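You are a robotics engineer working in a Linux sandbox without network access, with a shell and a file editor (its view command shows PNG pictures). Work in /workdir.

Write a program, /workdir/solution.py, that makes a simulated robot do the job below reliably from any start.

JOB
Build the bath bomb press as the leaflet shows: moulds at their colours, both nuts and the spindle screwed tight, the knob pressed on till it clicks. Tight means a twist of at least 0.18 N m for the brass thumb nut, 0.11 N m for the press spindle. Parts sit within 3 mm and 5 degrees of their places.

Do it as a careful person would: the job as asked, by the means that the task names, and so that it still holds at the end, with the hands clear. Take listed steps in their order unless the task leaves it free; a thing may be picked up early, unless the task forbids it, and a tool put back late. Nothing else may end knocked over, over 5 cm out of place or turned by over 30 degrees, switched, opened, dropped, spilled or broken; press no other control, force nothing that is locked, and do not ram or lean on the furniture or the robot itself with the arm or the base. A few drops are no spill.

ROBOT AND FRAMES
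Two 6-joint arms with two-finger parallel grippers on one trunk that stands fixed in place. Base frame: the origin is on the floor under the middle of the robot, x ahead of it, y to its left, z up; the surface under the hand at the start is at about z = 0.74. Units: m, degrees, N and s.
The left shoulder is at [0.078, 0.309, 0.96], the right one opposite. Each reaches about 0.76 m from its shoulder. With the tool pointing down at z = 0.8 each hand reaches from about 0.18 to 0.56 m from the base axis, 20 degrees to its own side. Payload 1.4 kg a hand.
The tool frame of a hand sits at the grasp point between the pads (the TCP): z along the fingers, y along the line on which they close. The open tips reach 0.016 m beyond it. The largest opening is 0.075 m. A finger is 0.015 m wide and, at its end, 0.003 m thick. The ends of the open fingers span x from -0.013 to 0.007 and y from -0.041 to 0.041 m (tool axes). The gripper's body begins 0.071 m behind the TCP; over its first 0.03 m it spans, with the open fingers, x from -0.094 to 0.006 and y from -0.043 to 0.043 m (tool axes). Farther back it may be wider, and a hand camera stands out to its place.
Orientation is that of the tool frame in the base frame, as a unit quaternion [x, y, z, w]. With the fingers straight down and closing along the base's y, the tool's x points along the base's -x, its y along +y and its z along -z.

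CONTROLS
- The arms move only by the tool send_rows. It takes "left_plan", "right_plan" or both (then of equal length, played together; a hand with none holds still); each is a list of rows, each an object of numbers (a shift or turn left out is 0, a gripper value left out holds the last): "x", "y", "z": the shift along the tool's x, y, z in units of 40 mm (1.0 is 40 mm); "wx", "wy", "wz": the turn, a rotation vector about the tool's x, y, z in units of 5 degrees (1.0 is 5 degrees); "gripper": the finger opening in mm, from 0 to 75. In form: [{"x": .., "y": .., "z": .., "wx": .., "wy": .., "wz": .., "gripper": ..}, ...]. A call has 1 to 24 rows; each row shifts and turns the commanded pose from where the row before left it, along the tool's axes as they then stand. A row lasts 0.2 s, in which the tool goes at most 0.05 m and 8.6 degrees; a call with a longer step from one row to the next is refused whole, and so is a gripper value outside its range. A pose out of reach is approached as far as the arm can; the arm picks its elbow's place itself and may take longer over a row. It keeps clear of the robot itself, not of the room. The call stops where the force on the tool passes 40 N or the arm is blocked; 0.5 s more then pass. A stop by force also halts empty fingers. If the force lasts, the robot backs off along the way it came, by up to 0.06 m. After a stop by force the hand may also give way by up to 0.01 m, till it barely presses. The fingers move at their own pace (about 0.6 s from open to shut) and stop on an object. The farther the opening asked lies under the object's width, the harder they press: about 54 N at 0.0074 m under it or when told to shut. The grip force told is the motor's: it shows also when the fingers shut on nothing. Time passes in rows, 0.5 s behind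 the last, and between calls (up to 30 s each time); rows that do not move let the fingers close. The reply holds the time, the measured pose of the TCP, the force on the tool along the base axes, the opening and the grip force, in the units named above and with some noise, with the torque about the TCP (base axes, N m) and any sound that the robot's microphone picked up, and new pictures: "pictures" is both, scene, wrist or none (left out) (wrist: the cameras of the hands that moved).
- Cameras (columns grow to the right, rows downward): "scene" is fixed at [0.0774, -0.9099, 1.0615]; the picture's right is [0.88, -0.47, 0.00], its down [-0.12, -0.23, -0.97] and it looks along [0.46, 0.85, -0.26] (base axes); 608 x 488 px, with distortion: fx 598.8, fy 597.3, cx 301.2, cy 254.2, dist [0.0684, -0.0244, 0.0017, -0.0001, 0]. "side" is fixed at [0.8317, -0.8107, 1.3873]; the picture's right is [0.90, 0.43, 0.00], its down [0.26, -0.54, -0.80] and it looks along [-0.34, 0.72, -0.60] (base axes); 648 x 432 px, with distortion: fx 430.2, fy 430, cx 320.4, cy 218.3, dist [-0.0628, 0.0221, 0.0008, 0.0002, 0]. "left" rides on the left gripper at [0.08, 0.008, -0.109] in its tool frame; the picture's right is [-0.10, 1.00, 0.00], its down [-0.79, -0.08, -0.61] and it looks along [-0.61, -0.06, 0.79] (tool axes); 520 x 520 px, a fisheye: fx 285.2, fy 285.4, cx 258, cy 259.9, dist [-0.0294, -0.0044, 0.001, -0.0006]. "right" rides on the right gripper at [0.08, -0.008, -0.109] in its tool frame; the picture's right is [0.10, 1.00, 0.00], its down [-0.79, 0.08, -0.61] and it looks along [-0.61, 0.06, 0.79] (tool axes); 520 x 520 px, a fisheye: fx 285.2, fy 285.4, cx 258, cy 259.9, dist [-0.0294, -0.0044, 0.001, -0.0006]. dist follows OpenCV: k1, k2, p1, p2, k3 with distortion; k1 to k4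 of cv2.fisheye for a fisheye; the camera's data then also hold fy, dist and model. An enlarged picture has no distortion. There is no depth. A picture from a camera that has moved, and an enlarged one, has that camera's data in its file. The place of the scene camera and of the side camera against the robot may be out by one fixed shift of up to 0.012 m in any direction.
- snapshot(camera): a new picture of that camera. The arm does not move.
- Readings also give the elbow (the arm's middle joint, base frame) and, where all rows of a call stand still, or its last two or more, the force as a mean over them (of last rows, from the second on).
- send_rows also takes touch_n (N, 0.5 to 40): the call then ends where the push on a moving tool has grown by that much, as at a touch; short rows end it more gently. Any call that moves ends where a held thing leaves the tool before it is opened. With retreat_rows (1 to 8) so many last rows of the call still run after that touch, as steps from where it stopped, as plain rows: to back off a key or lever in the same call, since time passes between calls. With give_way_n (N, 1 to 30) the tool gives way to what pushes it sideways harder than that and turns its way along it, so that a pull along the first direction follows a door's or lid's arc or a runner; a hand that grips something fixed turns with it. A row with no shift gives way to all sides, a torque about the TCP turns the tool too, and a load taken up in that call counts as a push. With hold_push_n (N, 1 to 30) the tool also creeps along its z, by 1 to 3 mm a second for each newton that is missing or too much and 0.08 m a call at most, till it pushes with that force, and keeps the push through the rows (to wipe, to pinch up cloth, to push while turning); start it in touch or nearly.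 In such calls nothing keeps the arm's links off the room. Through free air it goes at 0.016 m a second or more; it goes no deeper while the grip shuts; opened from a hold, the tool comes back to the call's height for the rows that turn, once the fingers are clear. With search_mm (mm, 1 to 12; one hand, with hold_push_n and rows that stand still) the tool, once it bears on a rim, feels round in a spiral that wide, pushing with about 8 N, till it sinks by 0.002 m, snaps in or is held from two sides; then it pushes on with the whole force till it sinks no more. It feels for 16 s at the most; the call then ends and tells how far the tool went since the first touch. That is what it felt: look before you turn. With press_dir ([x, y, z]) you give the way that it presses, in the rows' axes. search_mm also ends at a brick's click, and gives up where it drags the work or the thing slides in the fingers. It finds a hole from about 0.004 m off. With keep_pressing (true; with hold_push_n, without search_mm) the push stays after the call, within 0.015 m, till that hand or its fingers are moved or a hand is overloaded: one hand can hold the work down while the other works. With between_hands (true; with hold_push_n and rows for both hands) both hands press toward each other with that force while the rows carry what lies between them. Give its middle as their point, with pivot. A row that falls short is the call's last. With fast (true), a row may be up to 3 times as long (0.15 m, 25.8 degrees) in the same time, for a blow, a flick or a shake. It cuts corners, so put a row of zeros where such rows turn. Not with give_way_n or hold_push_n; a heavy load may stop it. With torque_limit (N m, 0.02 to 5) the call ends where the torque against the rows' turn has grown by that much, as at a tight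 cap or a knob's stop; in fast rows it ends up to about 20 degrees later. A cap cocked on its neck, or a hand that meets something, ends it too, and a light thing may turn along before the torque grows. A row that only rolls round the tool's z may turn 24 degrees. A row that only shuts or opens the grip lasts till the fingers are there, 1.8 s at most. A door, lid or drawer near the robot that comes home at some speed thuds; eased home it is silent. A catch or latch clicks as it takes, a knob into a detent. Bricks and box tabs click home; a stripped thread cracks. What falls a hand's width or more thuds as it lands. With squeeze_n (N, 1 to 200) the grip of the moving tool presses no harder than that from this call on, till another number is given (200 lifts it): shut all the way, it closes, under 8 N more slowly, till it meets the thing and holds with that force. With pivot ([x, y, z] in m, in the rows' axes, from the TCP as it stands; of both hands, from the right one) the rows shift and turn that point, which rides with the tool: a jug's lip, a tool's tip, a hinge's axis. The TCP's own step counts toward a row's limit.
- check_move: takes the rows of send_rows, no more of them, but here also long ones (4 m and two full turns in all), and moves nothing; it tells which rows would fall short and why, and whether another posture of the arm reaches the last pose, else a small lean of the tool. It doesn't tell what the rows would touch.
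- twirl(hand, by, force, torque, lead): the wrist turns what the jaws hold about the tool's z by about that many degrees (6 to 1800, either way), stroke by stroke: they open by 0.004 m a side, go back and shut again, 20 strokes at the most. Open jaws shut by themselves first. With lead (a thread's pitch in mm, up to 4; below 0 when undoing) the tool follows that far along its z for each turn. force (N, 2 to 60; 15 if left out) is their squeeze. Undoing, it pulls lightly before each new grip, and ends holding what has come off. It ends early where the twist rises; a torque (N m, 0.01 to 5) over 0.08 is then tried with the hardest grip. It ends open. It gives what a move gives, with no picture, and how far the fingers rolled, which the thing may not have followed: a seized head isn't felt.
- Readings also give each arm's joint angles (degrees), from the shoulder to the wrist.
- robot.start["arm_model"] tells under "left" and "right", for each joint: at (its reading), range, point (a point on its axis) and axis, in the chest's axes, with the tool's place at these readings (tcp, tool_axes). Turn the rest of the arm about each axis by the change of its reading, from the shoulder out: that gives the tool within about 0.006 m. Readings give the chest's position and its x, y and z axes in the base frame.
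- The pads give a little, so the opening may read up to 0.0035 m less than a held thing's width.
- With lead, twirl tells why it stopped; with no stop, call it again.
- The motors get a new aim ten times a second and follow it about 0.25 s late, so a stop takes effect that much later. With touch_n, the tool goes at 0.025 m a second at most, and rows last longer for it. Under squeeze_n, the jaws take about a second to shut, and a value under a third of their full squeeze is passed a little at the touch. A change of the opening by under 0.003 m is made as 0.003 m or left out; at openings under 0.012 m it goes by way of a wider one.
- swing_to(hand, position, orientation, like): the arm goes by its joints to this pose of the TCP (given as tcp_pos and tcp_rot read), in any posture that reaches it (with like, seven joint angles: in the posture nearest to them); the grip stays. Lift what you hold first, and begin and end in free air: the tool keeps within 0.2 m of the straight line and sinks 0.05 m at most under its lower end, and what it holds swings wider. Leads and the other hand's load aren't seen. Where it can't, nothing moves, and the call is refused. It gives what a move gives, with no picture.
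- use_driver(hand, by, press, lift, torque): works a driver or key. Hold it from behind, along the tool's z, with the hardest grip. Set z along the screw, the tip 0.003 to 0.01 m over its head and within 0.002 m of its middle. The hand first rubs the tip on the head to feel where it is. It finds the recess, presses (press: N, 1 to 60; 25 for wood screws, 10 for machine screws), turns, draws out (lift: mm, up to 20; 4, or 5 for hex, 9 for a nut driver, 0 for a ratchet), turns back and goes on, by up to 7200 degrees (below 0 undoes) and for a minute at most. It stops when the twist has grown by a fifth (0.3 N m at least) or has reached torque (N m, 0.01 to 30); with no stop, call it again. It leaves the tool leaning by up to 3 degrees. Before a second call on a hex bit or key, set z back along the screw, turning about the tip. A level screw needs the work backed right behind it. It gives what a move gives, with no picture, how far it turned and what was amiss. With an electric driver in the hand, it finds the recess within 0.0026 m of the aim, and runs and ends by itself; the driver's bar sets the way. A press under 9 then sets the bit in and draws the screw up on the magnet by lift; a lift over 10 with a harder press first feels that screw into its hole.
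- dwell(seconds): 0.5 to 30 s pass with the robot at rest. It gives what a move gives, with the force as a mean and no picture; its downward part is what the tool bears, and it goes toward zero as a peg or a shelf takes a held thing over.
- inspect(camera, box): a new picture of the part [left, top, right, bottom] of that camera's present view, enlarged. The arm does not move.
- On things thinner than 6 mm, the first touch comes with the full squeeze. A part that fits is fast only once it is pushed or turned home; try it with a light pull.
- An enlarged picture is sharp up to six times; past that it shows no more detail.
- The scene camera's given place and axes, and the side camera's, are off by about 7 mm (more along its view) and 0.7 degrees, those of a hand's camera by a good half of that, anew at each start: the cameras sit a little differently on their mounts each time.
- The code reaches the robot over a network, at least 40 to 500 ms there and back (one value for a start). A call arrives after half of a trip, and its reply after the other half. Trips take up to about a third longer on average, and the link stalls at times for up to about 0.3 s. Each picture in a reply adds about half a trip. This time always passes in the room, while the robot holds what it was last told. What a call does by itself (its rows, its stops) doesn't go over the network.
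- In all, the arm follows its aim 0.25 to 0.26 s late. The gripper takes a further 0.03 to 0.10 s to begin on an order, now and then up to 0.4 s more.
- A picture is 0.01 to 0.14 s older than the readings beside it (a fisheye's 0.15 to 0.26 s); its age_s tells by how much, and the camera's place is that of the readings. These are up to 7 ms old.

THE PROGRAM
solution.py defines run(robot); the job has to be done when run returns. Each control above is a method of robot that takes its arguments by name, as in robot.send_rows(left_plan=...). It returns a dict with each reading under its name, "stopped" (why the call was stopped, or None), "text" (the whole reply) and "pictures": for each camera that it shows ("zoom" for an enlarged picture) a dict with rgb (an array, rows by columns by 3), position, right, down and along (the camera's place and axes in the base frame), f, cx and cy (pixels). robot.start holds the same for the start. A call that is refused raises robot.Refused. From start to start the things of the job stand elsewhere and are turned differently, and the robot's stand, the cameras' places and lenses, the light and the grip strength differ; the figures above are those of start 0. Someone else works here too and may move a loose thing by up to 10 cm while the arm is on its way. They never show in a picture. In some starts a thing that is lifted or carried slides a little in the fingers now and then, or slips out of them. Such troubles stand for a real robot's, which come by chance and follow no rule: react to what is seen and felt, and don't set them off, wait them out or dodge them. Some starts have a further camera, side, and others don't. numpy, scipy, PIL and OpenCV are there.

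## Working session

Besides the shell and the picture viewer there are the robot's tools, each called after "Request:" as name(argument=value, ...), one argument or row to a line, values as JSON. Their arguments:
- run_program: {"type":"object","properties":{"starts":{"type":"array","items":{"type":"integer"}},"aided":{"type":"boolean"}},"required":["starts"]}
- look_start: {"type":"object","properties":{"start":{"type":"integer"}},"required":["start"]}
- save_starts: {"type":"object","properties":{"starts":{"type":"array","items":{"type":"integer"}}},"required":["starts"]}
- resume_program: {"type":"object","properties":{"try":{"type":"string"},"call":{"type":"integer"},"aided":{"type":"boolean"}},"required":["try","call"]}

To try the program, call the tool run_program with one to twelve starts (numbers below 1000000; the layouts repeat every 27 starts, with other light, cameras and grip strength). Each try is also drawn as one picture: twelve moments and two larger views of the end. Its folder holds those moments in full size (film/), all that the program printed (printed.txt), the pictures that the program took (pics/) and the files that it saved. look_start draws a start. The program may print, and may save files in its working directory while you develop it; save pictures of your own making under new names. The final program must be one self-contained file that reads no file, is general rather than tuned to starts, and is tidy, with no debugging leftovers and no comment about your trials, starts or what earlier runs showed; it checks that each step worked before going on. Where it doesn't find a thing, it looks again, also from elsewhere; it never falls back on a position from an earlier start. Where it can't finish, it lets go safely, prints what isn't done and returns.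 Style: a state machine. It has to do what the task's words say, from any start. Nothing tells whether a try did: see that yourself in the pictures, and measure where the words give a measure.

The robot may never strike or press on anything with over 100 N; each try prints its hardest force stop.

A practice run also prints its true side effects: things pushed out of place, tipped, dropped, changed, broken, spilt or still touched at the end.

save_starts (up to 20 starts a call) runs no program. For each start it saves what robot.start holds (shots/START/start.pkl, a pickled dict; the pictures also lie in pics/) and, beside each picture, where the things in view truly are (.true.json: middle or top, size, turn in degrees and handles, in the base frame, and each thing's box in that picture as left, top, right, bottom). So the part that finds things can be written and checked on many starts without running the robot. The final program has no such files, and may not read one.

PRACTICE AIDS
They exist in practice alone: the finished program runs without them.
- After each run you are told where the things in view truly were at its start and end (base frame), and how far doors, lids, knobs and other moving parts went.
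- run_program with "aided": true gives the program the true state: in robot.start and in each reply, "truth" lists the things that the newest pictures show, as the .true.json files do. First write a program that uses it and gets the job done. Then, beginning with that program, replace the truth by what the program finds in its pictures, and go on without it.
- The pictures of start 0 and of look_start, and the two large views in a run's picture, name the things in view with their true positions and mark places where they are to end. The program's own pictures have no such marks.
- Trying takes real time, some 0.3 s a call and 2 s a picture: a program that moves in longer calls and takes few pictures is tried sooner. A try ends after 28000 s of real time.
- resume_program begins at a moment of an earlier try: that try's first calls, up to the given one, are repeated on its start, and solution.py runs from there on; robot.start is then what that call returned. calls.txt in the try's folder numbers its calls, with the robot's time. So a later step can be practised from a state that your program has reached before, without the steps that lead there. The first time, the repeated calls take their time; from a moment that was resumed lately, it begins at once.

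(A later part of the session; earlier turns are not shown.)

```bash
cd /workdir; cat build.sh; wc -l src/*.py dev.py *.py | tail -60; cat src/p0_head.py src/p1_geo.py src/p2_view.py
```

```text
#!/bin/bash
# usage: build.sh [STOP_AT] [RESUME]
cd /workdir; cat src/p0_head.py src/p1_geo.py src/p2_view.py src/p2_shape.py src/p2_parts.py src/p3_arm.py src/p4_world.py src/p[5-9]*.py src/dev.py > lib.py
echo "STOP_AT, RESUME = '$1', '$2'" >> lib.py
    75 src/dev.py
    18 src/p0_head.py
    74 src/p1_geo.py
   182 src/p2_parts.py
   119 src/p2_shape.py
   102 src/p2_view.py
   138 src/p3_arm.py
   405 src/p4_world.py
   174 src/p5_plan.py
   115 src/p6_rig.py
   368 src/p7_job.py
    75 calib.py
    29 dims.py
    21 e6.py
    19 e7.py
   200 e8.py
     6 ed.py
    36 exp_head.py
    39 fake.py
    55 fing.py
    39 kin.py
  1771 lib.py
    12 mont.py
     7 ov.py
    54 shapes0.py
  1725 solution.py
    15 t10.py
    28 t11.py
    26 t12.py
    10 t13.py
     7 t14.py
    37 t15.py
     8 t16.py
     9 t17.py
     5 t18.py
     5 t19.py
    12 t2.py
     5 t20.py
    26 t3.py
    26 t4.py
    24 t5.py
     8 t6.py
    15 t7.py
     9 t8.py
    11 t9.py
    63 tools.py
     7 truth.py
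   102 vis.py
  6316 total
"""Builds the bath bomb press with two arms, guided by the hand cameras.

One Kalman filter holds the errors of both arms and the poses of all things; it is fed by
fitting the things' outlines to the pictures. A state machine takes the leaflet's steps in
order, checks each one and repeats what has failed. Lengths are metres, angles radians.
"""
import itertools
from dataclasses import dataclass
from functools import cached_property, lru_cache

import cv2
import numpy as np
from scipy.spatial import ConvexHull
from scipy.spatial.transform import Rotation

MM = 0.001
DEG = np.pi / 180
X, Y, Z = np.eye(3)


# ---------------------------------------------------------------- poses

def norm(v):
    return np.sqrt(np.square(v).sum(-1))


def unit(v):
    return v / np.maximum(norm(v), 1e-12)[..., None]


def skew(v):
    return np.array([[0, -v[2], v[1]], [v[2], 0, -v[0]], [-v[1], v[0], 0]])


def turn(vector):
    angle, k = norm(vector) + 1e-12, skew(vector)
    return np.eye(3) + np.sin(angle) / angle * k + (1 - np.cos(angle)) / angle ** 2 * k @ k


def pose(rotation=np.eye(3), position=(0, 0, 0)):
    result = np.eye(4)
    result[:3, :3], result[:3, 3] = rotation, position
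    return result


def shift(vector):
    return pose(position=vector)


def yawed(angle):
    return pose(turn(angle * Z))


def inverse(t):
    return pose(t[:3, :3].T, -t[:3, :3].T @ t[:3, 3])


def carry(t, points):
    return points @ t[:3, :3].T + t[:3, 3]


def from_twist(twist):
    return pose(turn(twist[3:]), twist[:3])


def to_twist(t):
    return np.concatenate([t[:3, 3], Rotation.from_matrix(t[:3, :3]).as_rotvec()])


def adjoint(t):
    result = np.zeros((6, 6))
    result[:3, :3] = result[3:, 3:] = t[:3, :3]
    result[:3, 3:] = skew(t[:3, 3]) @ t[:3, :3]
    return result


def spread(millimetres, degrees):
    """Standard deviations of a twist."""
    return np.concatenate([np.ones(3) * millimetres * MM, np.ones(3) * degrees * DEG])


def wrap(angle, period=2 * np.pi):
    return (angle + period / 2) % period - period / 2


def bearing(vector):
    return np.arctan2(vector[1], vector[0])


def aimed(heading, tilt=0.0, lean=0.0):
    """Tool axes, fingers down: the camera looks along heading, tilt swings the tips that way."""
    return turn(heading * Z) @ turn(lean * X) @ turn(-tilt * Y) @ np.diag([-1.0, 1.0, -1.0])


# ---------------------------------------------------------------- pictures

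GAMMA = 2.2
# Against the grey gripper: log red/green, log blue/green, their spreads, least and most log brightness.
PALETTE = {'pink': (0.61, 0.24, 0.12, 0.05, -9, 9), 'yellow': (0.17, -1.45, 0.06, 0.35, -9, 9),
           'teal': (-1.15, 0.02, 0.3, 0.06, -9, 9), 'red': (0.89, 0.08, 0.12, 0.05, -9, 9),
           'brass': (0.19, -1.0, 0.07, 0.22, -9, 9), 'blue': (-0.33, 0.19, 0.08, 0.05, -9, 9),
           'white': (0.0, -0.02, 0.04, 0.05, 0.55, 9), 'cream': (0.01, -0.1, 0.03, 0.03, 0.4, 9),
           'black': (-0.02, -0.02, 0.07, 0.09, -9, 0.7), 'steel': (-0.06, 0.01, 0.045, 0.04, 0.2, 9)}
COLOURS = list(PALETTE)


class View:
    """A hand camera's picture with its lens; focus is the place that it was taken to search."""

    def __init__(self, picture):
        self.rgb, self.focus = picture['rgb'], None
        self.size = np.array(self.rgb.shape[1::-1])
        self.focal = np.array([picture['f'], picture['fy']])
        self.centre = np.array([picture['cx'], picture['cy']])
        self.bends = [*picture['dist'][::-1], 1]
        self.light = cv2.GaussianBlur((self.rgb.astype('float32') + 6) ** GAMMA, (0, 0), 0.7)
        self.charts = {}

    def project(self, points):
        out = norm(points[..., :2]) + 1e-9
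        angle = np.arctan2(out, points[..., 2])
        bent = angle * np.polyval(self.bends, np.minimum(angle ** 2, 2))
        return points[..., :2] * (bent / out)[..., None] * self.focal + self.centre

    def inside(self, pixels, margin=4):
        framed = ((pixels > margin) & (pixels < self.size - 1 - margin)).all(-1)
        return framed & (norm(pixels - self.centre) < self.focal[0] - margin)

    def sample(self, image, pixels):
        flat = pixels.astype('float32').reshape(len(pixels), -1, 2)
        found = cv2.remap(image, flat[..., 0], flat[..., 1], cv2.INTER_LINEAR, borderMode=cv2.BORDER_REPLICATE)
        return found.reshape(pixels.shape[:-1] + (-1,))

    def trace(self, placed, edges):
        """Pixels and normals of edge points, and how a twist of the thing moves them along the normals."""
        points = edges[:, :3]
        pixels = self.project(carry(placed, points))
        moves = np.array([self.project(carry(placed, points + 1e-5 * axis)) - pixels for axis in np.eye(3)]) / 1e-5
        normals = unit(np.einsum('anb,na->nb', moves, edges[:, 3:]))[:, ::-1] * (-1, 1)
        slope = np.einsum('anb,nb->na', moves, normals)
        return pixels, normals, np.hstack([slope, np.cross(points, slope)])

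    def nearest_edges(self, pixels, normals, reach):
        """How far along each normal the picture has an edge, and how strong that is."""
        steps = np.arange(-reach - 1.5, reach + 1.51, 0.5)
        beside = np.array([-1.5, 0, 1.5])[:, None] * (normals[:, None, None, ::-1] * (-1, 1))
        profile = self.sample(self.light, pixels[:, None, None] + steps[:, None, None] * normals[:, None, None] + beside).mean(2)
        rise = norm((profile[:, 4:] - profile[:, :-4]) * profile.mean(1, keepdims=True) ** (0.5 / GAMMA - 1)) / (4 * GAMMA)
        steps, middle = steps[3:-3], rise[:, 1:-1]
        peaks = (middle >= rise[:, :-2]) & (middle > rise[:, 2:]) & (middle > 0.25 * middle.max(1, keepdims=True))
        merit = peaks * np.sqrt(middle) * np.exp(-0.5 * (steps / (0.7 * reach + 0.5)) ** 2)
        best = merit.argmax(1)
        before, top, after = (rise[np.arange(len(best)), best + k] for k in range(3))
        offsets = steps[best] + np.clip(0.25 * (before - after) / np.minimum(before - 2 * top + after, -1e-6), -0.5, 0.5)
        return offsets, top * peaks.any(1)

    def chart(self, blur):
        """Eight maps of edges by direction, then one map for each colour."""
        if blur not in self.charts:
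            if not self.charts:
                self.charts[0] = np.concatenate([edge_maps(self.light), colour_maps(self.light)])
            self.charts[blur] = np.array([cv2.GaussianBlur(layer, (0, 0), blur) for layer in self.charts[0]])
            self.charts[blur][:8] *= np.sqrt(max(blur, 1))
        return self.charts[blur]

    def rate(self, placed, moves, edges, spots, colours, blur):
        """How well the picture shows a thing after each of these twists."""
        normals = self.trace(placed, edges)[1]
        layers = np.concatenate([np.round(np.arctan2(normals[:, 1], normals[:, 0]) * 8 / np.pi).astype(int) % 8, 8 + colours])
        points, chart, rates = np.vstack([edges[:, :3], spots]).astype('float32'), self.chart(blur), []
        for batch in np.array_split(moves, 1 + len(moves) // 1000):
            turned = placed[:3, :3] @ Rotation.from_rotvec(batch[:, 3:]).as_matrix()
            pixels = self.project(points @ turned.transpose(0, 2, 1) + carry(placed, batch[:, None, :3]))
            pixels = np.clip(pixels + 0.5, 0, self.size - 1).astype(int)
            found = chart[layers, pixels[..., 1], pixels[..., 0]]
            rates.append(found[:, :len(edges)].mean(1) * (0.2 + (found[:, len(edges):].mean(1) if len(spots) else 0.8)))
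        return np.concatenate(rates)


def edge_maps(light):
    level = light ** (0.5 / GAMMA)
    across, down = cv2.Sobel(level, cv2.CV_32F, 1, 0) / 8, cv2.Sobel(level, cv2.CV_32F, 0, 1) / 8
    rises = np.array([norm(across * np.cos(a) + down * np.sin(a)) for a in np.arange(8) * np.pi / 8], 'float32')
    rises = np.maximum(rises - np.roll(rises, 4, 0), 0)
    return rises / (rises + 0.4)


def colour_maps(light):
    logs = np.log(light) / GAMMA
    logs -= np.median(logs[395:500:3, 200:330:3], axis=(0, 1))
    red, blue, level = logs[..., 0] - logs[..., 1], logs[..., 2] - logs[..., 1], logs.mean(2)
    return np.array([np.clip(0.5 + 3 * np.minimum(level - least, most - level), 0, 1)
                     / (1 + ((((red - r) / dr) ** 2 + ((blue - b) / db) ** 2) / 7) ** 2)
                     for r, b, dr, db, least, most in PALETTE.values()])wc: dev.py: No such file or directory
```

```bash
cd /workdir; cat src/p2_shape.py src/p2_parts.py
```

```text
# ---------------------------------------------------------------- shapes

class Shape:
    """A thing's edges, coloured spots and solids in its own frame, given in millimetres.

    Of a smooth thing only the contour shows; its upper edges run anticlockwise, its lower ones clockwise.
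    A deck is the height at which other things may come to lie on it.
    """

    def __init__(self, mass=0.0, round=False, reversible=False, smooth=False, deck=None):
        self.mass, self.round, self.reversible, self.smooth, self.deck = mass, round, reversible, smooth, deck
        self.edges = np.zeros((0, 6))
        self.spots = np.zeros((0, 3))
        self.colours = np.zeros(0, int)
        self.sides, self.tubes, self.hulls = [], [], []
        self.cloud = np.zeros((0, 3))

    def line(self, *corners, spacing=8):
        for a, b in itertools.pairwise(np.array(corners, float)):
            count = max(2, int(norm(b - a) / spacing + 0.5))
            points = a + (b - a) * ((np.arange(count) + 0.8) / (count + 0.6))[:, None]
            self.edges = np.vstack([self.edges, np.hstack([points * MM, np.tile(unit(b - a), (count, 1))])])

    def rectangle(self, x0, x1, y0, y1, z, spacing=8):
        self.line((x0, y0, z), (x1, y0, z), (x1, y1, z), (x0, y1, z), (x0, y0, z), spacing=spacing)

    def ring(self, radius, z, x=0, y=0):
        points = circle(radius, z, x, y, int(12 + radius))
        along = unit(np.roll(points, -1, 0) - np.roll(points, 1, 0))
        self.edges = np.vstack([self.edges, np.hstack([points * MM, along])])

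    def rings(self, *circles):
        for radius, z in circles:
            self.ring(radius, z)

    def band(self, colour, *circles):
        self.paint(colour, np.vstack([circle(radius, z) for radius, z in circles]))

    def paint(self, colour, points):
        self.spots = np.vstack([self.spots, np.array(points) * MM])
        self.colours = np.append(self.colours, [COLOURS.index(colour)] * len(points))

    def hull(self, corners):
        hull = ConvexHull(np.array(corners, float) * MM)
        self.hulls.append(np.unique(hull.equations.round(6), axis=0))
        for face, others in enumerate(hull.neighbors):
            for k, other in enumerate(others):
                if other > face and hull.equations[face, :3] @ hull.equations[other, :3] < 0.98:
                    a, b = hull.points[np.delete(hull.simplices[face], k)]
                    self.cloud = np.vstack([self.cloud, np.linspace(a, b, 2 + int(norm(b - a) / (12 * MM)))])

    def box(self, x0, x1, y0, y1, z0, z1, outlined=True):
        self.hull(list(itertools.product((x0, x1), (y0, y1), (z0, z1))))
        for z in (z0, z1) * outlined:
            self.rectangle(x0, x1, y0, y1, z)

    def tube(self, radius, z0, z1, x=0, y=0, bore=0, outlined=True):
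        self.tubes.append(np.array([x, y, bore, radius, z0, z1]) * MM)
        rings = [circle(radius, z, x, y, 6 + int(radius / 3)) for z in np.linspace(z0, z1, 2 + int((z1 - z0) / 15))]
        self.cloud = np.vstack([self.cloud, np.vstack(rings) * MM])
        if outlined:
            self.sides.append(self.tubes[-1])

    @cached_property
    def middle(self):
        return (self.cloud.min(0) + self.cloud.max(0)) / 2

    @cached_property
    def radius(self):
        return norm(self.cloud - self.middle).max()

    def outline(self, eye):
        """Points on the edges, with the edges' directions, and on the flanks as seen from eye."""
        rays = eye - self.edges[:, :3]
        found = [self.edges[np.cross(self.edges[:, 3:], rays)[:, 2] * rays[:, 2] > 0] if self.smooth else self.edges]
        for x, y, _, radius, z0, z1 in self.sides:
            count = 2 + int((z1 - z0) / (7 * MM))
            heights = z0 + (z1 - z0) * (np.arange(count) + 0.8) / (count + 0.6)
            half = np.arccos(min(radius / norm(eye[:2] - (x, y)), 1))
            for angle in bearing(eye[:2] - (x, y)) + np.array([-half, half]):
                found.append([[x + radius * np.cos(angle), y + radius * np.sin(angle), z, 0, 0, 1] for z in heights])
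        return np.vstack(found)

    def hides(self, points, eye, grow):
        """Which points the solids, grown by so much, hide from eye."""
        rays, hidden = eye - points + 1e-9, np.zeros(len(points), bool)
        for planes in self.hulls:
            slope = rays @ planes[:, :3].T
            cut = (grow - planes[:, 3] - points @ planes[:, :3].T) / slope
            hidden |= np.where(slope > 0, cut, 1).min(1, initial=1) > np.where(slope < 0, cut, 0).max(1, initial=0)
        flat = np.square(rays[:, :2]).sum(1)
        for x, y, bore, radius, z0, z1 in self.tubes:
            ends = np.sort((np.array([z0 - grow, z1 + grow]) - points[:, 2:]) / rays[:, 2:])
            out = points[:, :2] - (x, y)
            nearest = -(out * rays[:, :2]).sum(1) / flat
            passing = np.square(out).sum(1) - nearest ** 2 * flat
            outer, inner = (np.sqrt(np.maximum(r * r - passing, 0) / flat) for r in (radius + grow, max(bore - grow, 0)))
            enter = np.maximum(np.maximum(ends[:, 0], 0), nearest - outer)
            leave = np.minimum(np.minimum(ends[:, 1], 1), nearest + outer)
            hidden |= (leave > enter) & ((enter < nearest - inner) | (leave > nearest + inner))
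        return hidden

    def gap(self, points):
        """The points' distances from the solids; negative inside."""
        gaps = [(points @ planes[:, :3].T + planes[:, 3]).max(1) for planes in self.hulls]
        for x, y, _, radius, z0, z1 in self.tubes:
            gaps.append(np.maximum(norm(points[:, :2] - (x, y)) - radius, abs(points[:, 2] - (z0 + z1) / 2) - (z1 - z0) / 2))
        return np.min(gaps, 0)


def circle(radius, z, x=0, y=0, count=12):
    angles = (np.arange(count) + 0.5) * 2 * np.pi / count
    return np.column_stack([x + radius * np.cos(angles), y + radius * np.sin(angles), np.full(count, z)])


def grid(*axes):
    return np.array(list(itertools.product(*axes)), float)


# ---------------------------------------------------------------- the kit

TABLE = 0.740
POCKETS = {'teal': -78, 'yellow': 0, 'pink': 78}
POST = 137.0


def base_shape():
    shape = Shape(0.35, deck=0)
    shape.box(-53.3, 42.7, -160, 160, -16.6, 0)
    for colour, y in POCKETS.items():
        shape.ring(28.3, 0, y=y)
        shape.rectangle(-50.3, -34.3, y - 22, y + 22, 0)
        shape.paint(colour, grid((-46.3, -38.3), (y - 15, y - 5, y + 5, y + 15), [0]))
    for y in (-POST, POST):
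        shape.tube(5.9, 0, 97.4, y=y)
        shape.tube(3.9, 97.4, 120, y=y)
        shape.ring(5.9, 97.4, y=y)
        shape.ring(3.4, 120, y=y)
    return shape


def lower_shape(colour):
    shape = Shape(0.04, round=True)
    shape.tube(27, 0, 5, outlined=False)
    shape.tube(21.9, 5, 30)
    shape.rings((27, 0), (27, 5), (21.9, 30))
    shape.band(colour, (16, 30), (23.9, 5), (22, 18), (20, 0))
    return shape


def upper_shape(colour):
    shape = Shape(0.05, round=True)
    shape.tube(21.9, 0, 25.8)
    shape.tube(27, 25.8, 35.3)
    shape.rings((21.9, 0), (27, 25.8), (27, 35.3))
    shape.band(colour, (23, 35.3), (22.9, 10), (16, 0))
    return shape


def pipe_shape(colour, radius, bore, height):
    shape = Shape(0.03, round=True, reversible=True)
    shape.tube(radius, 0, height, bore=bore)
    shape.rings((radius, 0), (radius, height), (bore, height), (bore, -0.1))
    shape.band(colour, ((radius + bore) / 2, height), (radius + 0.1, 0.4 * height), (radius + 0.1, 0.8 * height))
    return shape


def nut_shape():
    shape = Shape(0.06, round=True)
    shape.tube(9, 0, 5.3, outlined=False)
    shape.tube(14.5, 5.3, 14)
    shape.tube(14.2, 14, 15, outlined=False)
    shape.rings((14.5, 5.3), (14.2, 15), (4.2, 15), (9, 0), (4.2, 0))
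    shape.band('brass', (10, 15), (14.6, 10), (11.7, 5.3))
    return shape


def slab_shape(colour, half, height, holes):
    shape = Shape(0.36, reversible=True, deck=height)
    shape.box(-half, half, -155, 155, 0, height)
    along = (-149, -110, -70, -25, 25, 70, 110, 149)
    for z, (y, radius) in itertools.product((0, height), holes):
        shape.ring(radius, z, y=y)
    shape.paint(colour, grid((-0.6 * half, 0.6 * half), along, (0, height)))
    shape.paint(colour, grid((-half, half), along, [height / 2]))
    return shape


def spindle_shape():
    shape = Shape(0.1, round=True)
    shape.tube(4.6, 0, 23)
    shape.tube(5.6, 23, 35, outlined=False)
    shape.tube(14, 35, 51)
    shape.tube(4, 51, 61)
    shape.rings((4.6, 0), (14, 35), (14, 51), (4, 61))
    shape.band('steel', (9, 51), (14.1, 43))
    return shape


def knob_shape():
    shape = Shape(0.03, round=True, smooth=True)
    shape.tube(12, 0, 10.5)
    shape.tube(23.4, 10.5, 24, outlined=False)
    angles = np.linspace(0, 2 * np.pi, 37)
    lobes = 25.75 + 1.85 * np.cos(6 * angles)
    for z, way in (23, 1), (11.5, -1):
        shape.line(*np.column_stack([lobes * np.cos(angles), way * lobes * np.sin(angles), np.full(37, z)]))
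    shape.line(*circle(12, 0)[np.arange(12, -1, -1) % 12])
    shape.band('black', (17, 24), (19, 10.5), (23.9, 17))
    return shape


def tray_shape(colour, x, y, deck=None):
    shape = Shape(deck=deck)
    shape.box(-x, x, -y, y, 0, 3.5, outlined=False)
    for side in (1, -1):
        shape.box(side * x, side * (x - 2.7), -y, y, 0, 10, outlined=False)
        shape.box(-x, x, side * y, side * (y - 2.7), 0, 10, outlined=False)
        for inset, z in (0, 0.3), (0, 10), (2.7, 10):
            shape.line((side * (x - inset), 14 - y, z), (side * (x - inset), y - 14, z), spacing=14)
            shape.line((14 - x, side * (y - inset), z), (x - 14, side * (y - inset), z), spacing=14)
    shape.paint(colour, grid(np.linspace(10 - x, x - 10, 4), np.linspace(10 - y, y - 10, 6), [4]))
    return shape


def cream_tray_shape():
    shape = tray_shape('cream', 85.5, 110.3)
    shape.box(21.6, 57.6, -83, -47, 4, 43.5)
    shape.ring(6.5, 43.5, 39.6, -65)
    for y in (10, 70):
        shape.tube(4, 4, 19.4, 39, y)
        shape.ring(4, 19.4, 39, y)
    return shape


def blue_tray_shape():
    shape = tray_shape('blue', 59.5, 172.7, deck=15)
    for y in (-90, 90):
        shape.box(-55.5, 55.5, y - 4, y + 4, 4, 15.5, outlined=False)
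        shape.rectangle(-55.5, 55.5, y - 4, y + 4, 16)
    return shape


@lru_cache(200)
def hand_shape(opening, with_camera=True):
    shape = Shape()
    for side in (1, -1):
        def finger(*corners):
            return (np.array(corners) + (0, opening / MM / 2, 0)) * (1, side, 1)
        shape.line(*finger((7.06, 2.62, 14.82), (7.07, 7.39, -12.33), (7.2, 20.79, -44.88)), spacing=3)
        shape.line(*finger((6.02, 0.02, 15.44), (-6.44, -0.42, 13.21), (-53.08, 1.99, -40.99)), spacing=6)
        waist = [(7, 0, -12), (7, 7.4, -12), (-29, 0, -12), (-29, 7.4, -12)]
        shape.hull(finger(*grid([7], (0, 3), [15.5]), *grid([-7], (0, 3), [13.2]), *waist))
        shape.hull(finger(*grid((7, -60), (0, 21), [-45]), *grid((7, -80), (0, 26), [-60]), *waist))
    shape.box(-94, 7, -63, 63, -71, -58, outlined=False)
    shape.box(-94, 7, -46, 46, -105, -71, outlined=False)
    shape.tube(36, -240, -105, x=-44, outlined=False)
    if with_camera:
        shape.box(69, 107, -23, 23, -139, -100, outlined=False)
        shape.box(-15, 69, -14, 14, -127, -113, outlined=False)
    return shape


SHAPES = {'black tray': tray_shape('black', 129.5, 129.5), 'cream tray': cream_tray_shape(),
          'blue tray': blue_tray_shape(), 'base': base_shape(),
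          **{colour + ' lower mould': lower_shape(colour) for colour in POCKETS},
          **{colour + ' upper mould': upper_shape(colour) for colour in POCKETS},
          'sleeve': pipe_shape('white', 27.4, 23.9, 52), 'tube': pipe_shape('black', 10.5, 6.6, 63),
          'plate': slab_shape('steel', 22, 10, [(-POST, 6.7), (POST, 6.7)]),
          'bar': slab_shape('red', 15, 14, [(-POST, 4.6), (0, 6.3), (POST, 4.6)]),
          'nut': nut_shape(), 'spindle': spindle_shape(), 'knob': knob_shape()}


@lru_cache
def stances(name):
    """The ways a part may rest with its middle over the origin, upright first, each with its two feet along x."""
    shape, found = SHAPES[name], []
    out = norm(shape.cloud[:, :2]) if shape.round else shape.cloud[:, 0]
    hull = ConvexHull(np.column_stack([np.append(out, -out), np.tile(shape.cloud[:, 2], 2)]).round(5))
    for (across, up, height), ends in zip(hull.equations, hull.points[hull.simplices]):
        rest = pose(turn(np.arctan2(across, -up) * Y), (0, 0, -height))
        rest[:2, 3] -= carry(rest, shape.middle)[:2]
        feet = np.sort(carry(rest, np.insert(ends, 1, 0, axis=1))[:, 0])
        mirrored = across < -0.01 or shape.reversible and up > 0.99
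        if feet[1] - feet[0] > 7.9 * MM and max(feet[0], -feet[1]) < 5 * MM and not mirrored:
            found.append((rest, feet))
    return sorted(found, key=lambda stance: -stance[0][2, 2])


def resting_poses(name, upset):
    """The poses over the origin in which to look for a thing: as it is laid out, or any way at all."""
    shape = SHAPES[name]
    spins = [yawed(angle * DEG) for angle in ((0, 20, 40) if shape.smooth else (0,))]
    if not upset:
        lift = {'plate': 15, 'bar': 15, 'spindle': 4}.get(name, 2 * bool(shape.mass)) * MM
        return [shift(lift * Z) @ spin for spin in (spins if shape.round else map(yawed, np.arange(-8, 9, 4) * DEG))]
    yaws = np.arange(0, 180 if shape.reversible else 360, 12 if shape.round else 4) * DEG
    return [shift(2 * MM * Z) @ yawed(yaw) @ rest @ spin for rest, _ in stances(name) for spin in spins
            for yaw in ((0,) if shape.round and abs(rest[2, 2]) > 0.99 else yaws)]
```

```bash
cd /workdir; cat src/p3_arm.py
```

```text
# ---------------------------------------------------------------- arms

JOINTS = [0, 1, 3, 4, 5, 6]
LINK_MASS = np.array([0, 1.4, 1.0, 0.45, 0.4, 0.7])
FLEX = np.array([0, 0.04, 0.2, 0.4, 1.5, 0]) * DEG
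FRICTION = np.array([0.11, 0.25, 0.21, 0.18, 0.13, 0.13]) * DEG


class Arm:
    """One arm: its joints as read and as commanded, and where its tool truly is.

    errors holds joint offsets, link flex per N m, drift with posture, and the stand's twist.
    """

    def __init__(self, start, side):
        model, chest = start['arm_model'][side], np.array(start['chest position'])
        self.side = side
        self.rest = np.radians(model['at'])[JOINTS]
        self.limits = np.radians(model['range'])[JOINTS]
        self.points = np.array(model['point'])[JOINTS] + chest
        self.axes = unit(np.array(model['axis'])[JOINTS])
        self.skews = np.array([skew(axis) for axis in self.axes])
        self.rest_tool = pose(Rotation.from_matrix(np.transpose(model['tool_axes'])).as_matrix(),
                              np.array(model['tcp']) + chest)
        self.errors = np.concatenate([np.zeros(6), FLEX, np.zeros(12)])
        self.held = None
        self.read(start)
        self.seen_from = self.q
        self.relax()

    def relax(self):
        """Takes the command to lie where the arm is."""
        self.aim, self.goal, self.sense = self.q, self.q, np.zeros(6)

    def read(self, reply):
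        self.reading = pose(Rotation.from_quat(reply[self.side + '_tcp_rot']).as_matrix(),
                            reply[self.side + '_tcp_pos'])
        self.q = self.joints_for(self.reading, np.radians(reply[self.side + '_joint angles'])[JOINTS],
                                 margin=-0.2)[0]
        self.opening = reply[self.side + '_grip_width']
        self.twist = reply[self.side + '_ft_torque'][2]

    def chain(self, q):
        """The tool's pose and each joint's axis and place at these angles."""
        angle = (q - self.rest)[:, None, None]
        links = np.tile(np.eye(4), (6, 1, 1))
        links[:, :3, :3] += np.sin(angle) * self.skews + (1 - np.cos(angle)) * self.skews @ self.skews
        links[:, :3, 3] = self.points - np.einsum('jab,jb->ja', links[:, :3, :3], self.points)
        for j in range(1, 6):
            links[j] = links[j - 1] @ links[j]
        axes = np.einsum('jab,jb->ja', links[:, :3, :3], self.axes)
        points = np.einsum('jab,jb->ja', links[:, :3, :3], self.points) + links[:, :3, 3]
        return links[5] @ self.rest_tool, axes, points

    def weight_torques(self, q):
        tool, axes, points = self.chain(q)
        middles = np.vstack([(points[:4] + points[1:5]) / 2, points[5], carry(tool, np.array([-0.04, 0, -0.1]))])
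        load = self.held.shape.mass if self.held else 0.0
        mass = np.cumsum(LINK_MASS[::-1])[::-1] + load
        moment = np.cumsum((LINK_MASS[:, None] * middles)[::-1], 0)[::-1] + load * tool[:3, 3]
        lever = moment - mass[:, None] * points
        return 9.81 * (axes[:, 1] * lever[:, 0] - axes[:, 0] * lever[:, 1])

    def bend(self, q):
        return self.errors[:6] + self.errors[6:12] * self.weight_torques(q) + self.errors[12:18]

    def pose(self, q=None):
        q = self.q if q is None else q
        return from_twist(self.errors[18:]) @ self.chain(q + self.bend(q))[0]

    def jacobian(self, size):
        _, axes, points = self.chain(self.q + self.bend(self.q))
        screws = adjoint(from_twist(self.errors[18:])) @ np.hstack([np.cross(points, axes), axes]).T
        result = np.zeros((6, size))
        result[:, self.block] = np.hstack([screws, screws * self.weight_torques(self.q), screws, np.eye(6)])
        return result

    def nudge(self, step):
        self.errors += step

    def joints_for(self, target, q, margin=3 * DEG):
        """Joint angles that put the unbent arm's tool at target, and how far they miss it."""
        for _ in range(30):
            tool, axes, points = self.chain(q)
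            miss = np.concatenate([target[:3, 3] - tool[:3, 3], 0.2 * to_twist(target @ inverse(tool))[3:]])
            if norm(miss) < 2e-5:
                break
            slope = np.hstack([np.cross(axes, tool[:3, 3] - points), 0.2 * axes]).T
            step = slope.T @ np.linalg.solve(slope @ slope.T + (1e-6 + 0.02 * miss @ miss) * np.eye(6), miss)
            q = np.clip(q + step * min(1, 0.5 / abs(step).max()), self.limits[:, 0] + margin, self.limits[:, 1] - margin)
        return q, norm(miss)

    def solve(self, target, q=None):
        """Readings at which the tool is truly at target; None if that is out of easy reach."""
        target = inverse(from_twist(self.errors[18:])) @ target
        wrist = carry(target @ inverse(self.rest_tool), self.points[5])
        if norm(wrist - self.points[1]) > 0.6:
            return None
        bent, miss = self.joints_for(target, self.rest if q is None else q, margin=-5 * DEG)
        q = bent - self.bend(bent - self.errors[:6])
        return q if miss < 0.1 * MM and self.ease(q) > 0 else None

    def roll(self, q):
        """The last joint's angle, counted the way that screws go in."""
        return q[5] * np.sign(self.axes[5] @ self.rest_tool[:3, 2])

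    def ease(self, q):
        """How far the joints are from their limits and the elbow from being stretched."""
        return min((q - self.limits[:, 0]).min() - 2 * DEG, (self.limits[:, 1] - q).min() - 2 * DEG, q[2] - 30 * DEG)

    def rows(self, path):
        """Rows that take the joints through these angles, one row each.

        The command (aim) runs ahead of each joint (goal) by its friction, the way that it turns (sense).
        """
        rows, before = [], self.chain(self.aim)[0]
        for q in path:
            sense = np.clip(self.sense + (q - self.goal) / (0.04 * DEG), -1, 1)
            self.aim = self.aim + q - self.goal + FRICTION * (sense - self.sense)
            self.goal, self.sense, after = q, sense, self.chain(self.aim)[0]
            step = to_twist(inverse(before) @ after) / spread(40, 5)
            rows.append(dict(zip(('x', 'y', 'z', 'wx', 'wy', 'wz'), step.tolist())))
            before = after
        return rows

    def lengths(self, path):
        """How far the tool goes on each leg of a path, turns counted in."""
        tools = [self.chain(q)[0] for q in path]
        steps = np.array([to_twist(inverse(a) @ b) for a, b in itertools.pairwise(tools)])
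        return np.maximum(norm(steps[:, :3]), 0.33 * norm(steps[:, 3:]))

    def spaced(self, corners, shares):
        """The joints at these shares of a path's length, and that length."""
        path = np.vstack([np.linspace(a, b, 2 + int(abs(b - a).max() / (8 * DEG))) for a, b in itertools.pairwise(corners)])
        marks = np.append(0, np.cumsum(self.lengths(path) + 1e-7))
        return np.column_stack([np.interp(shares * marks[-1], marks, joint) for joint in path.T]), marks[-1]
```

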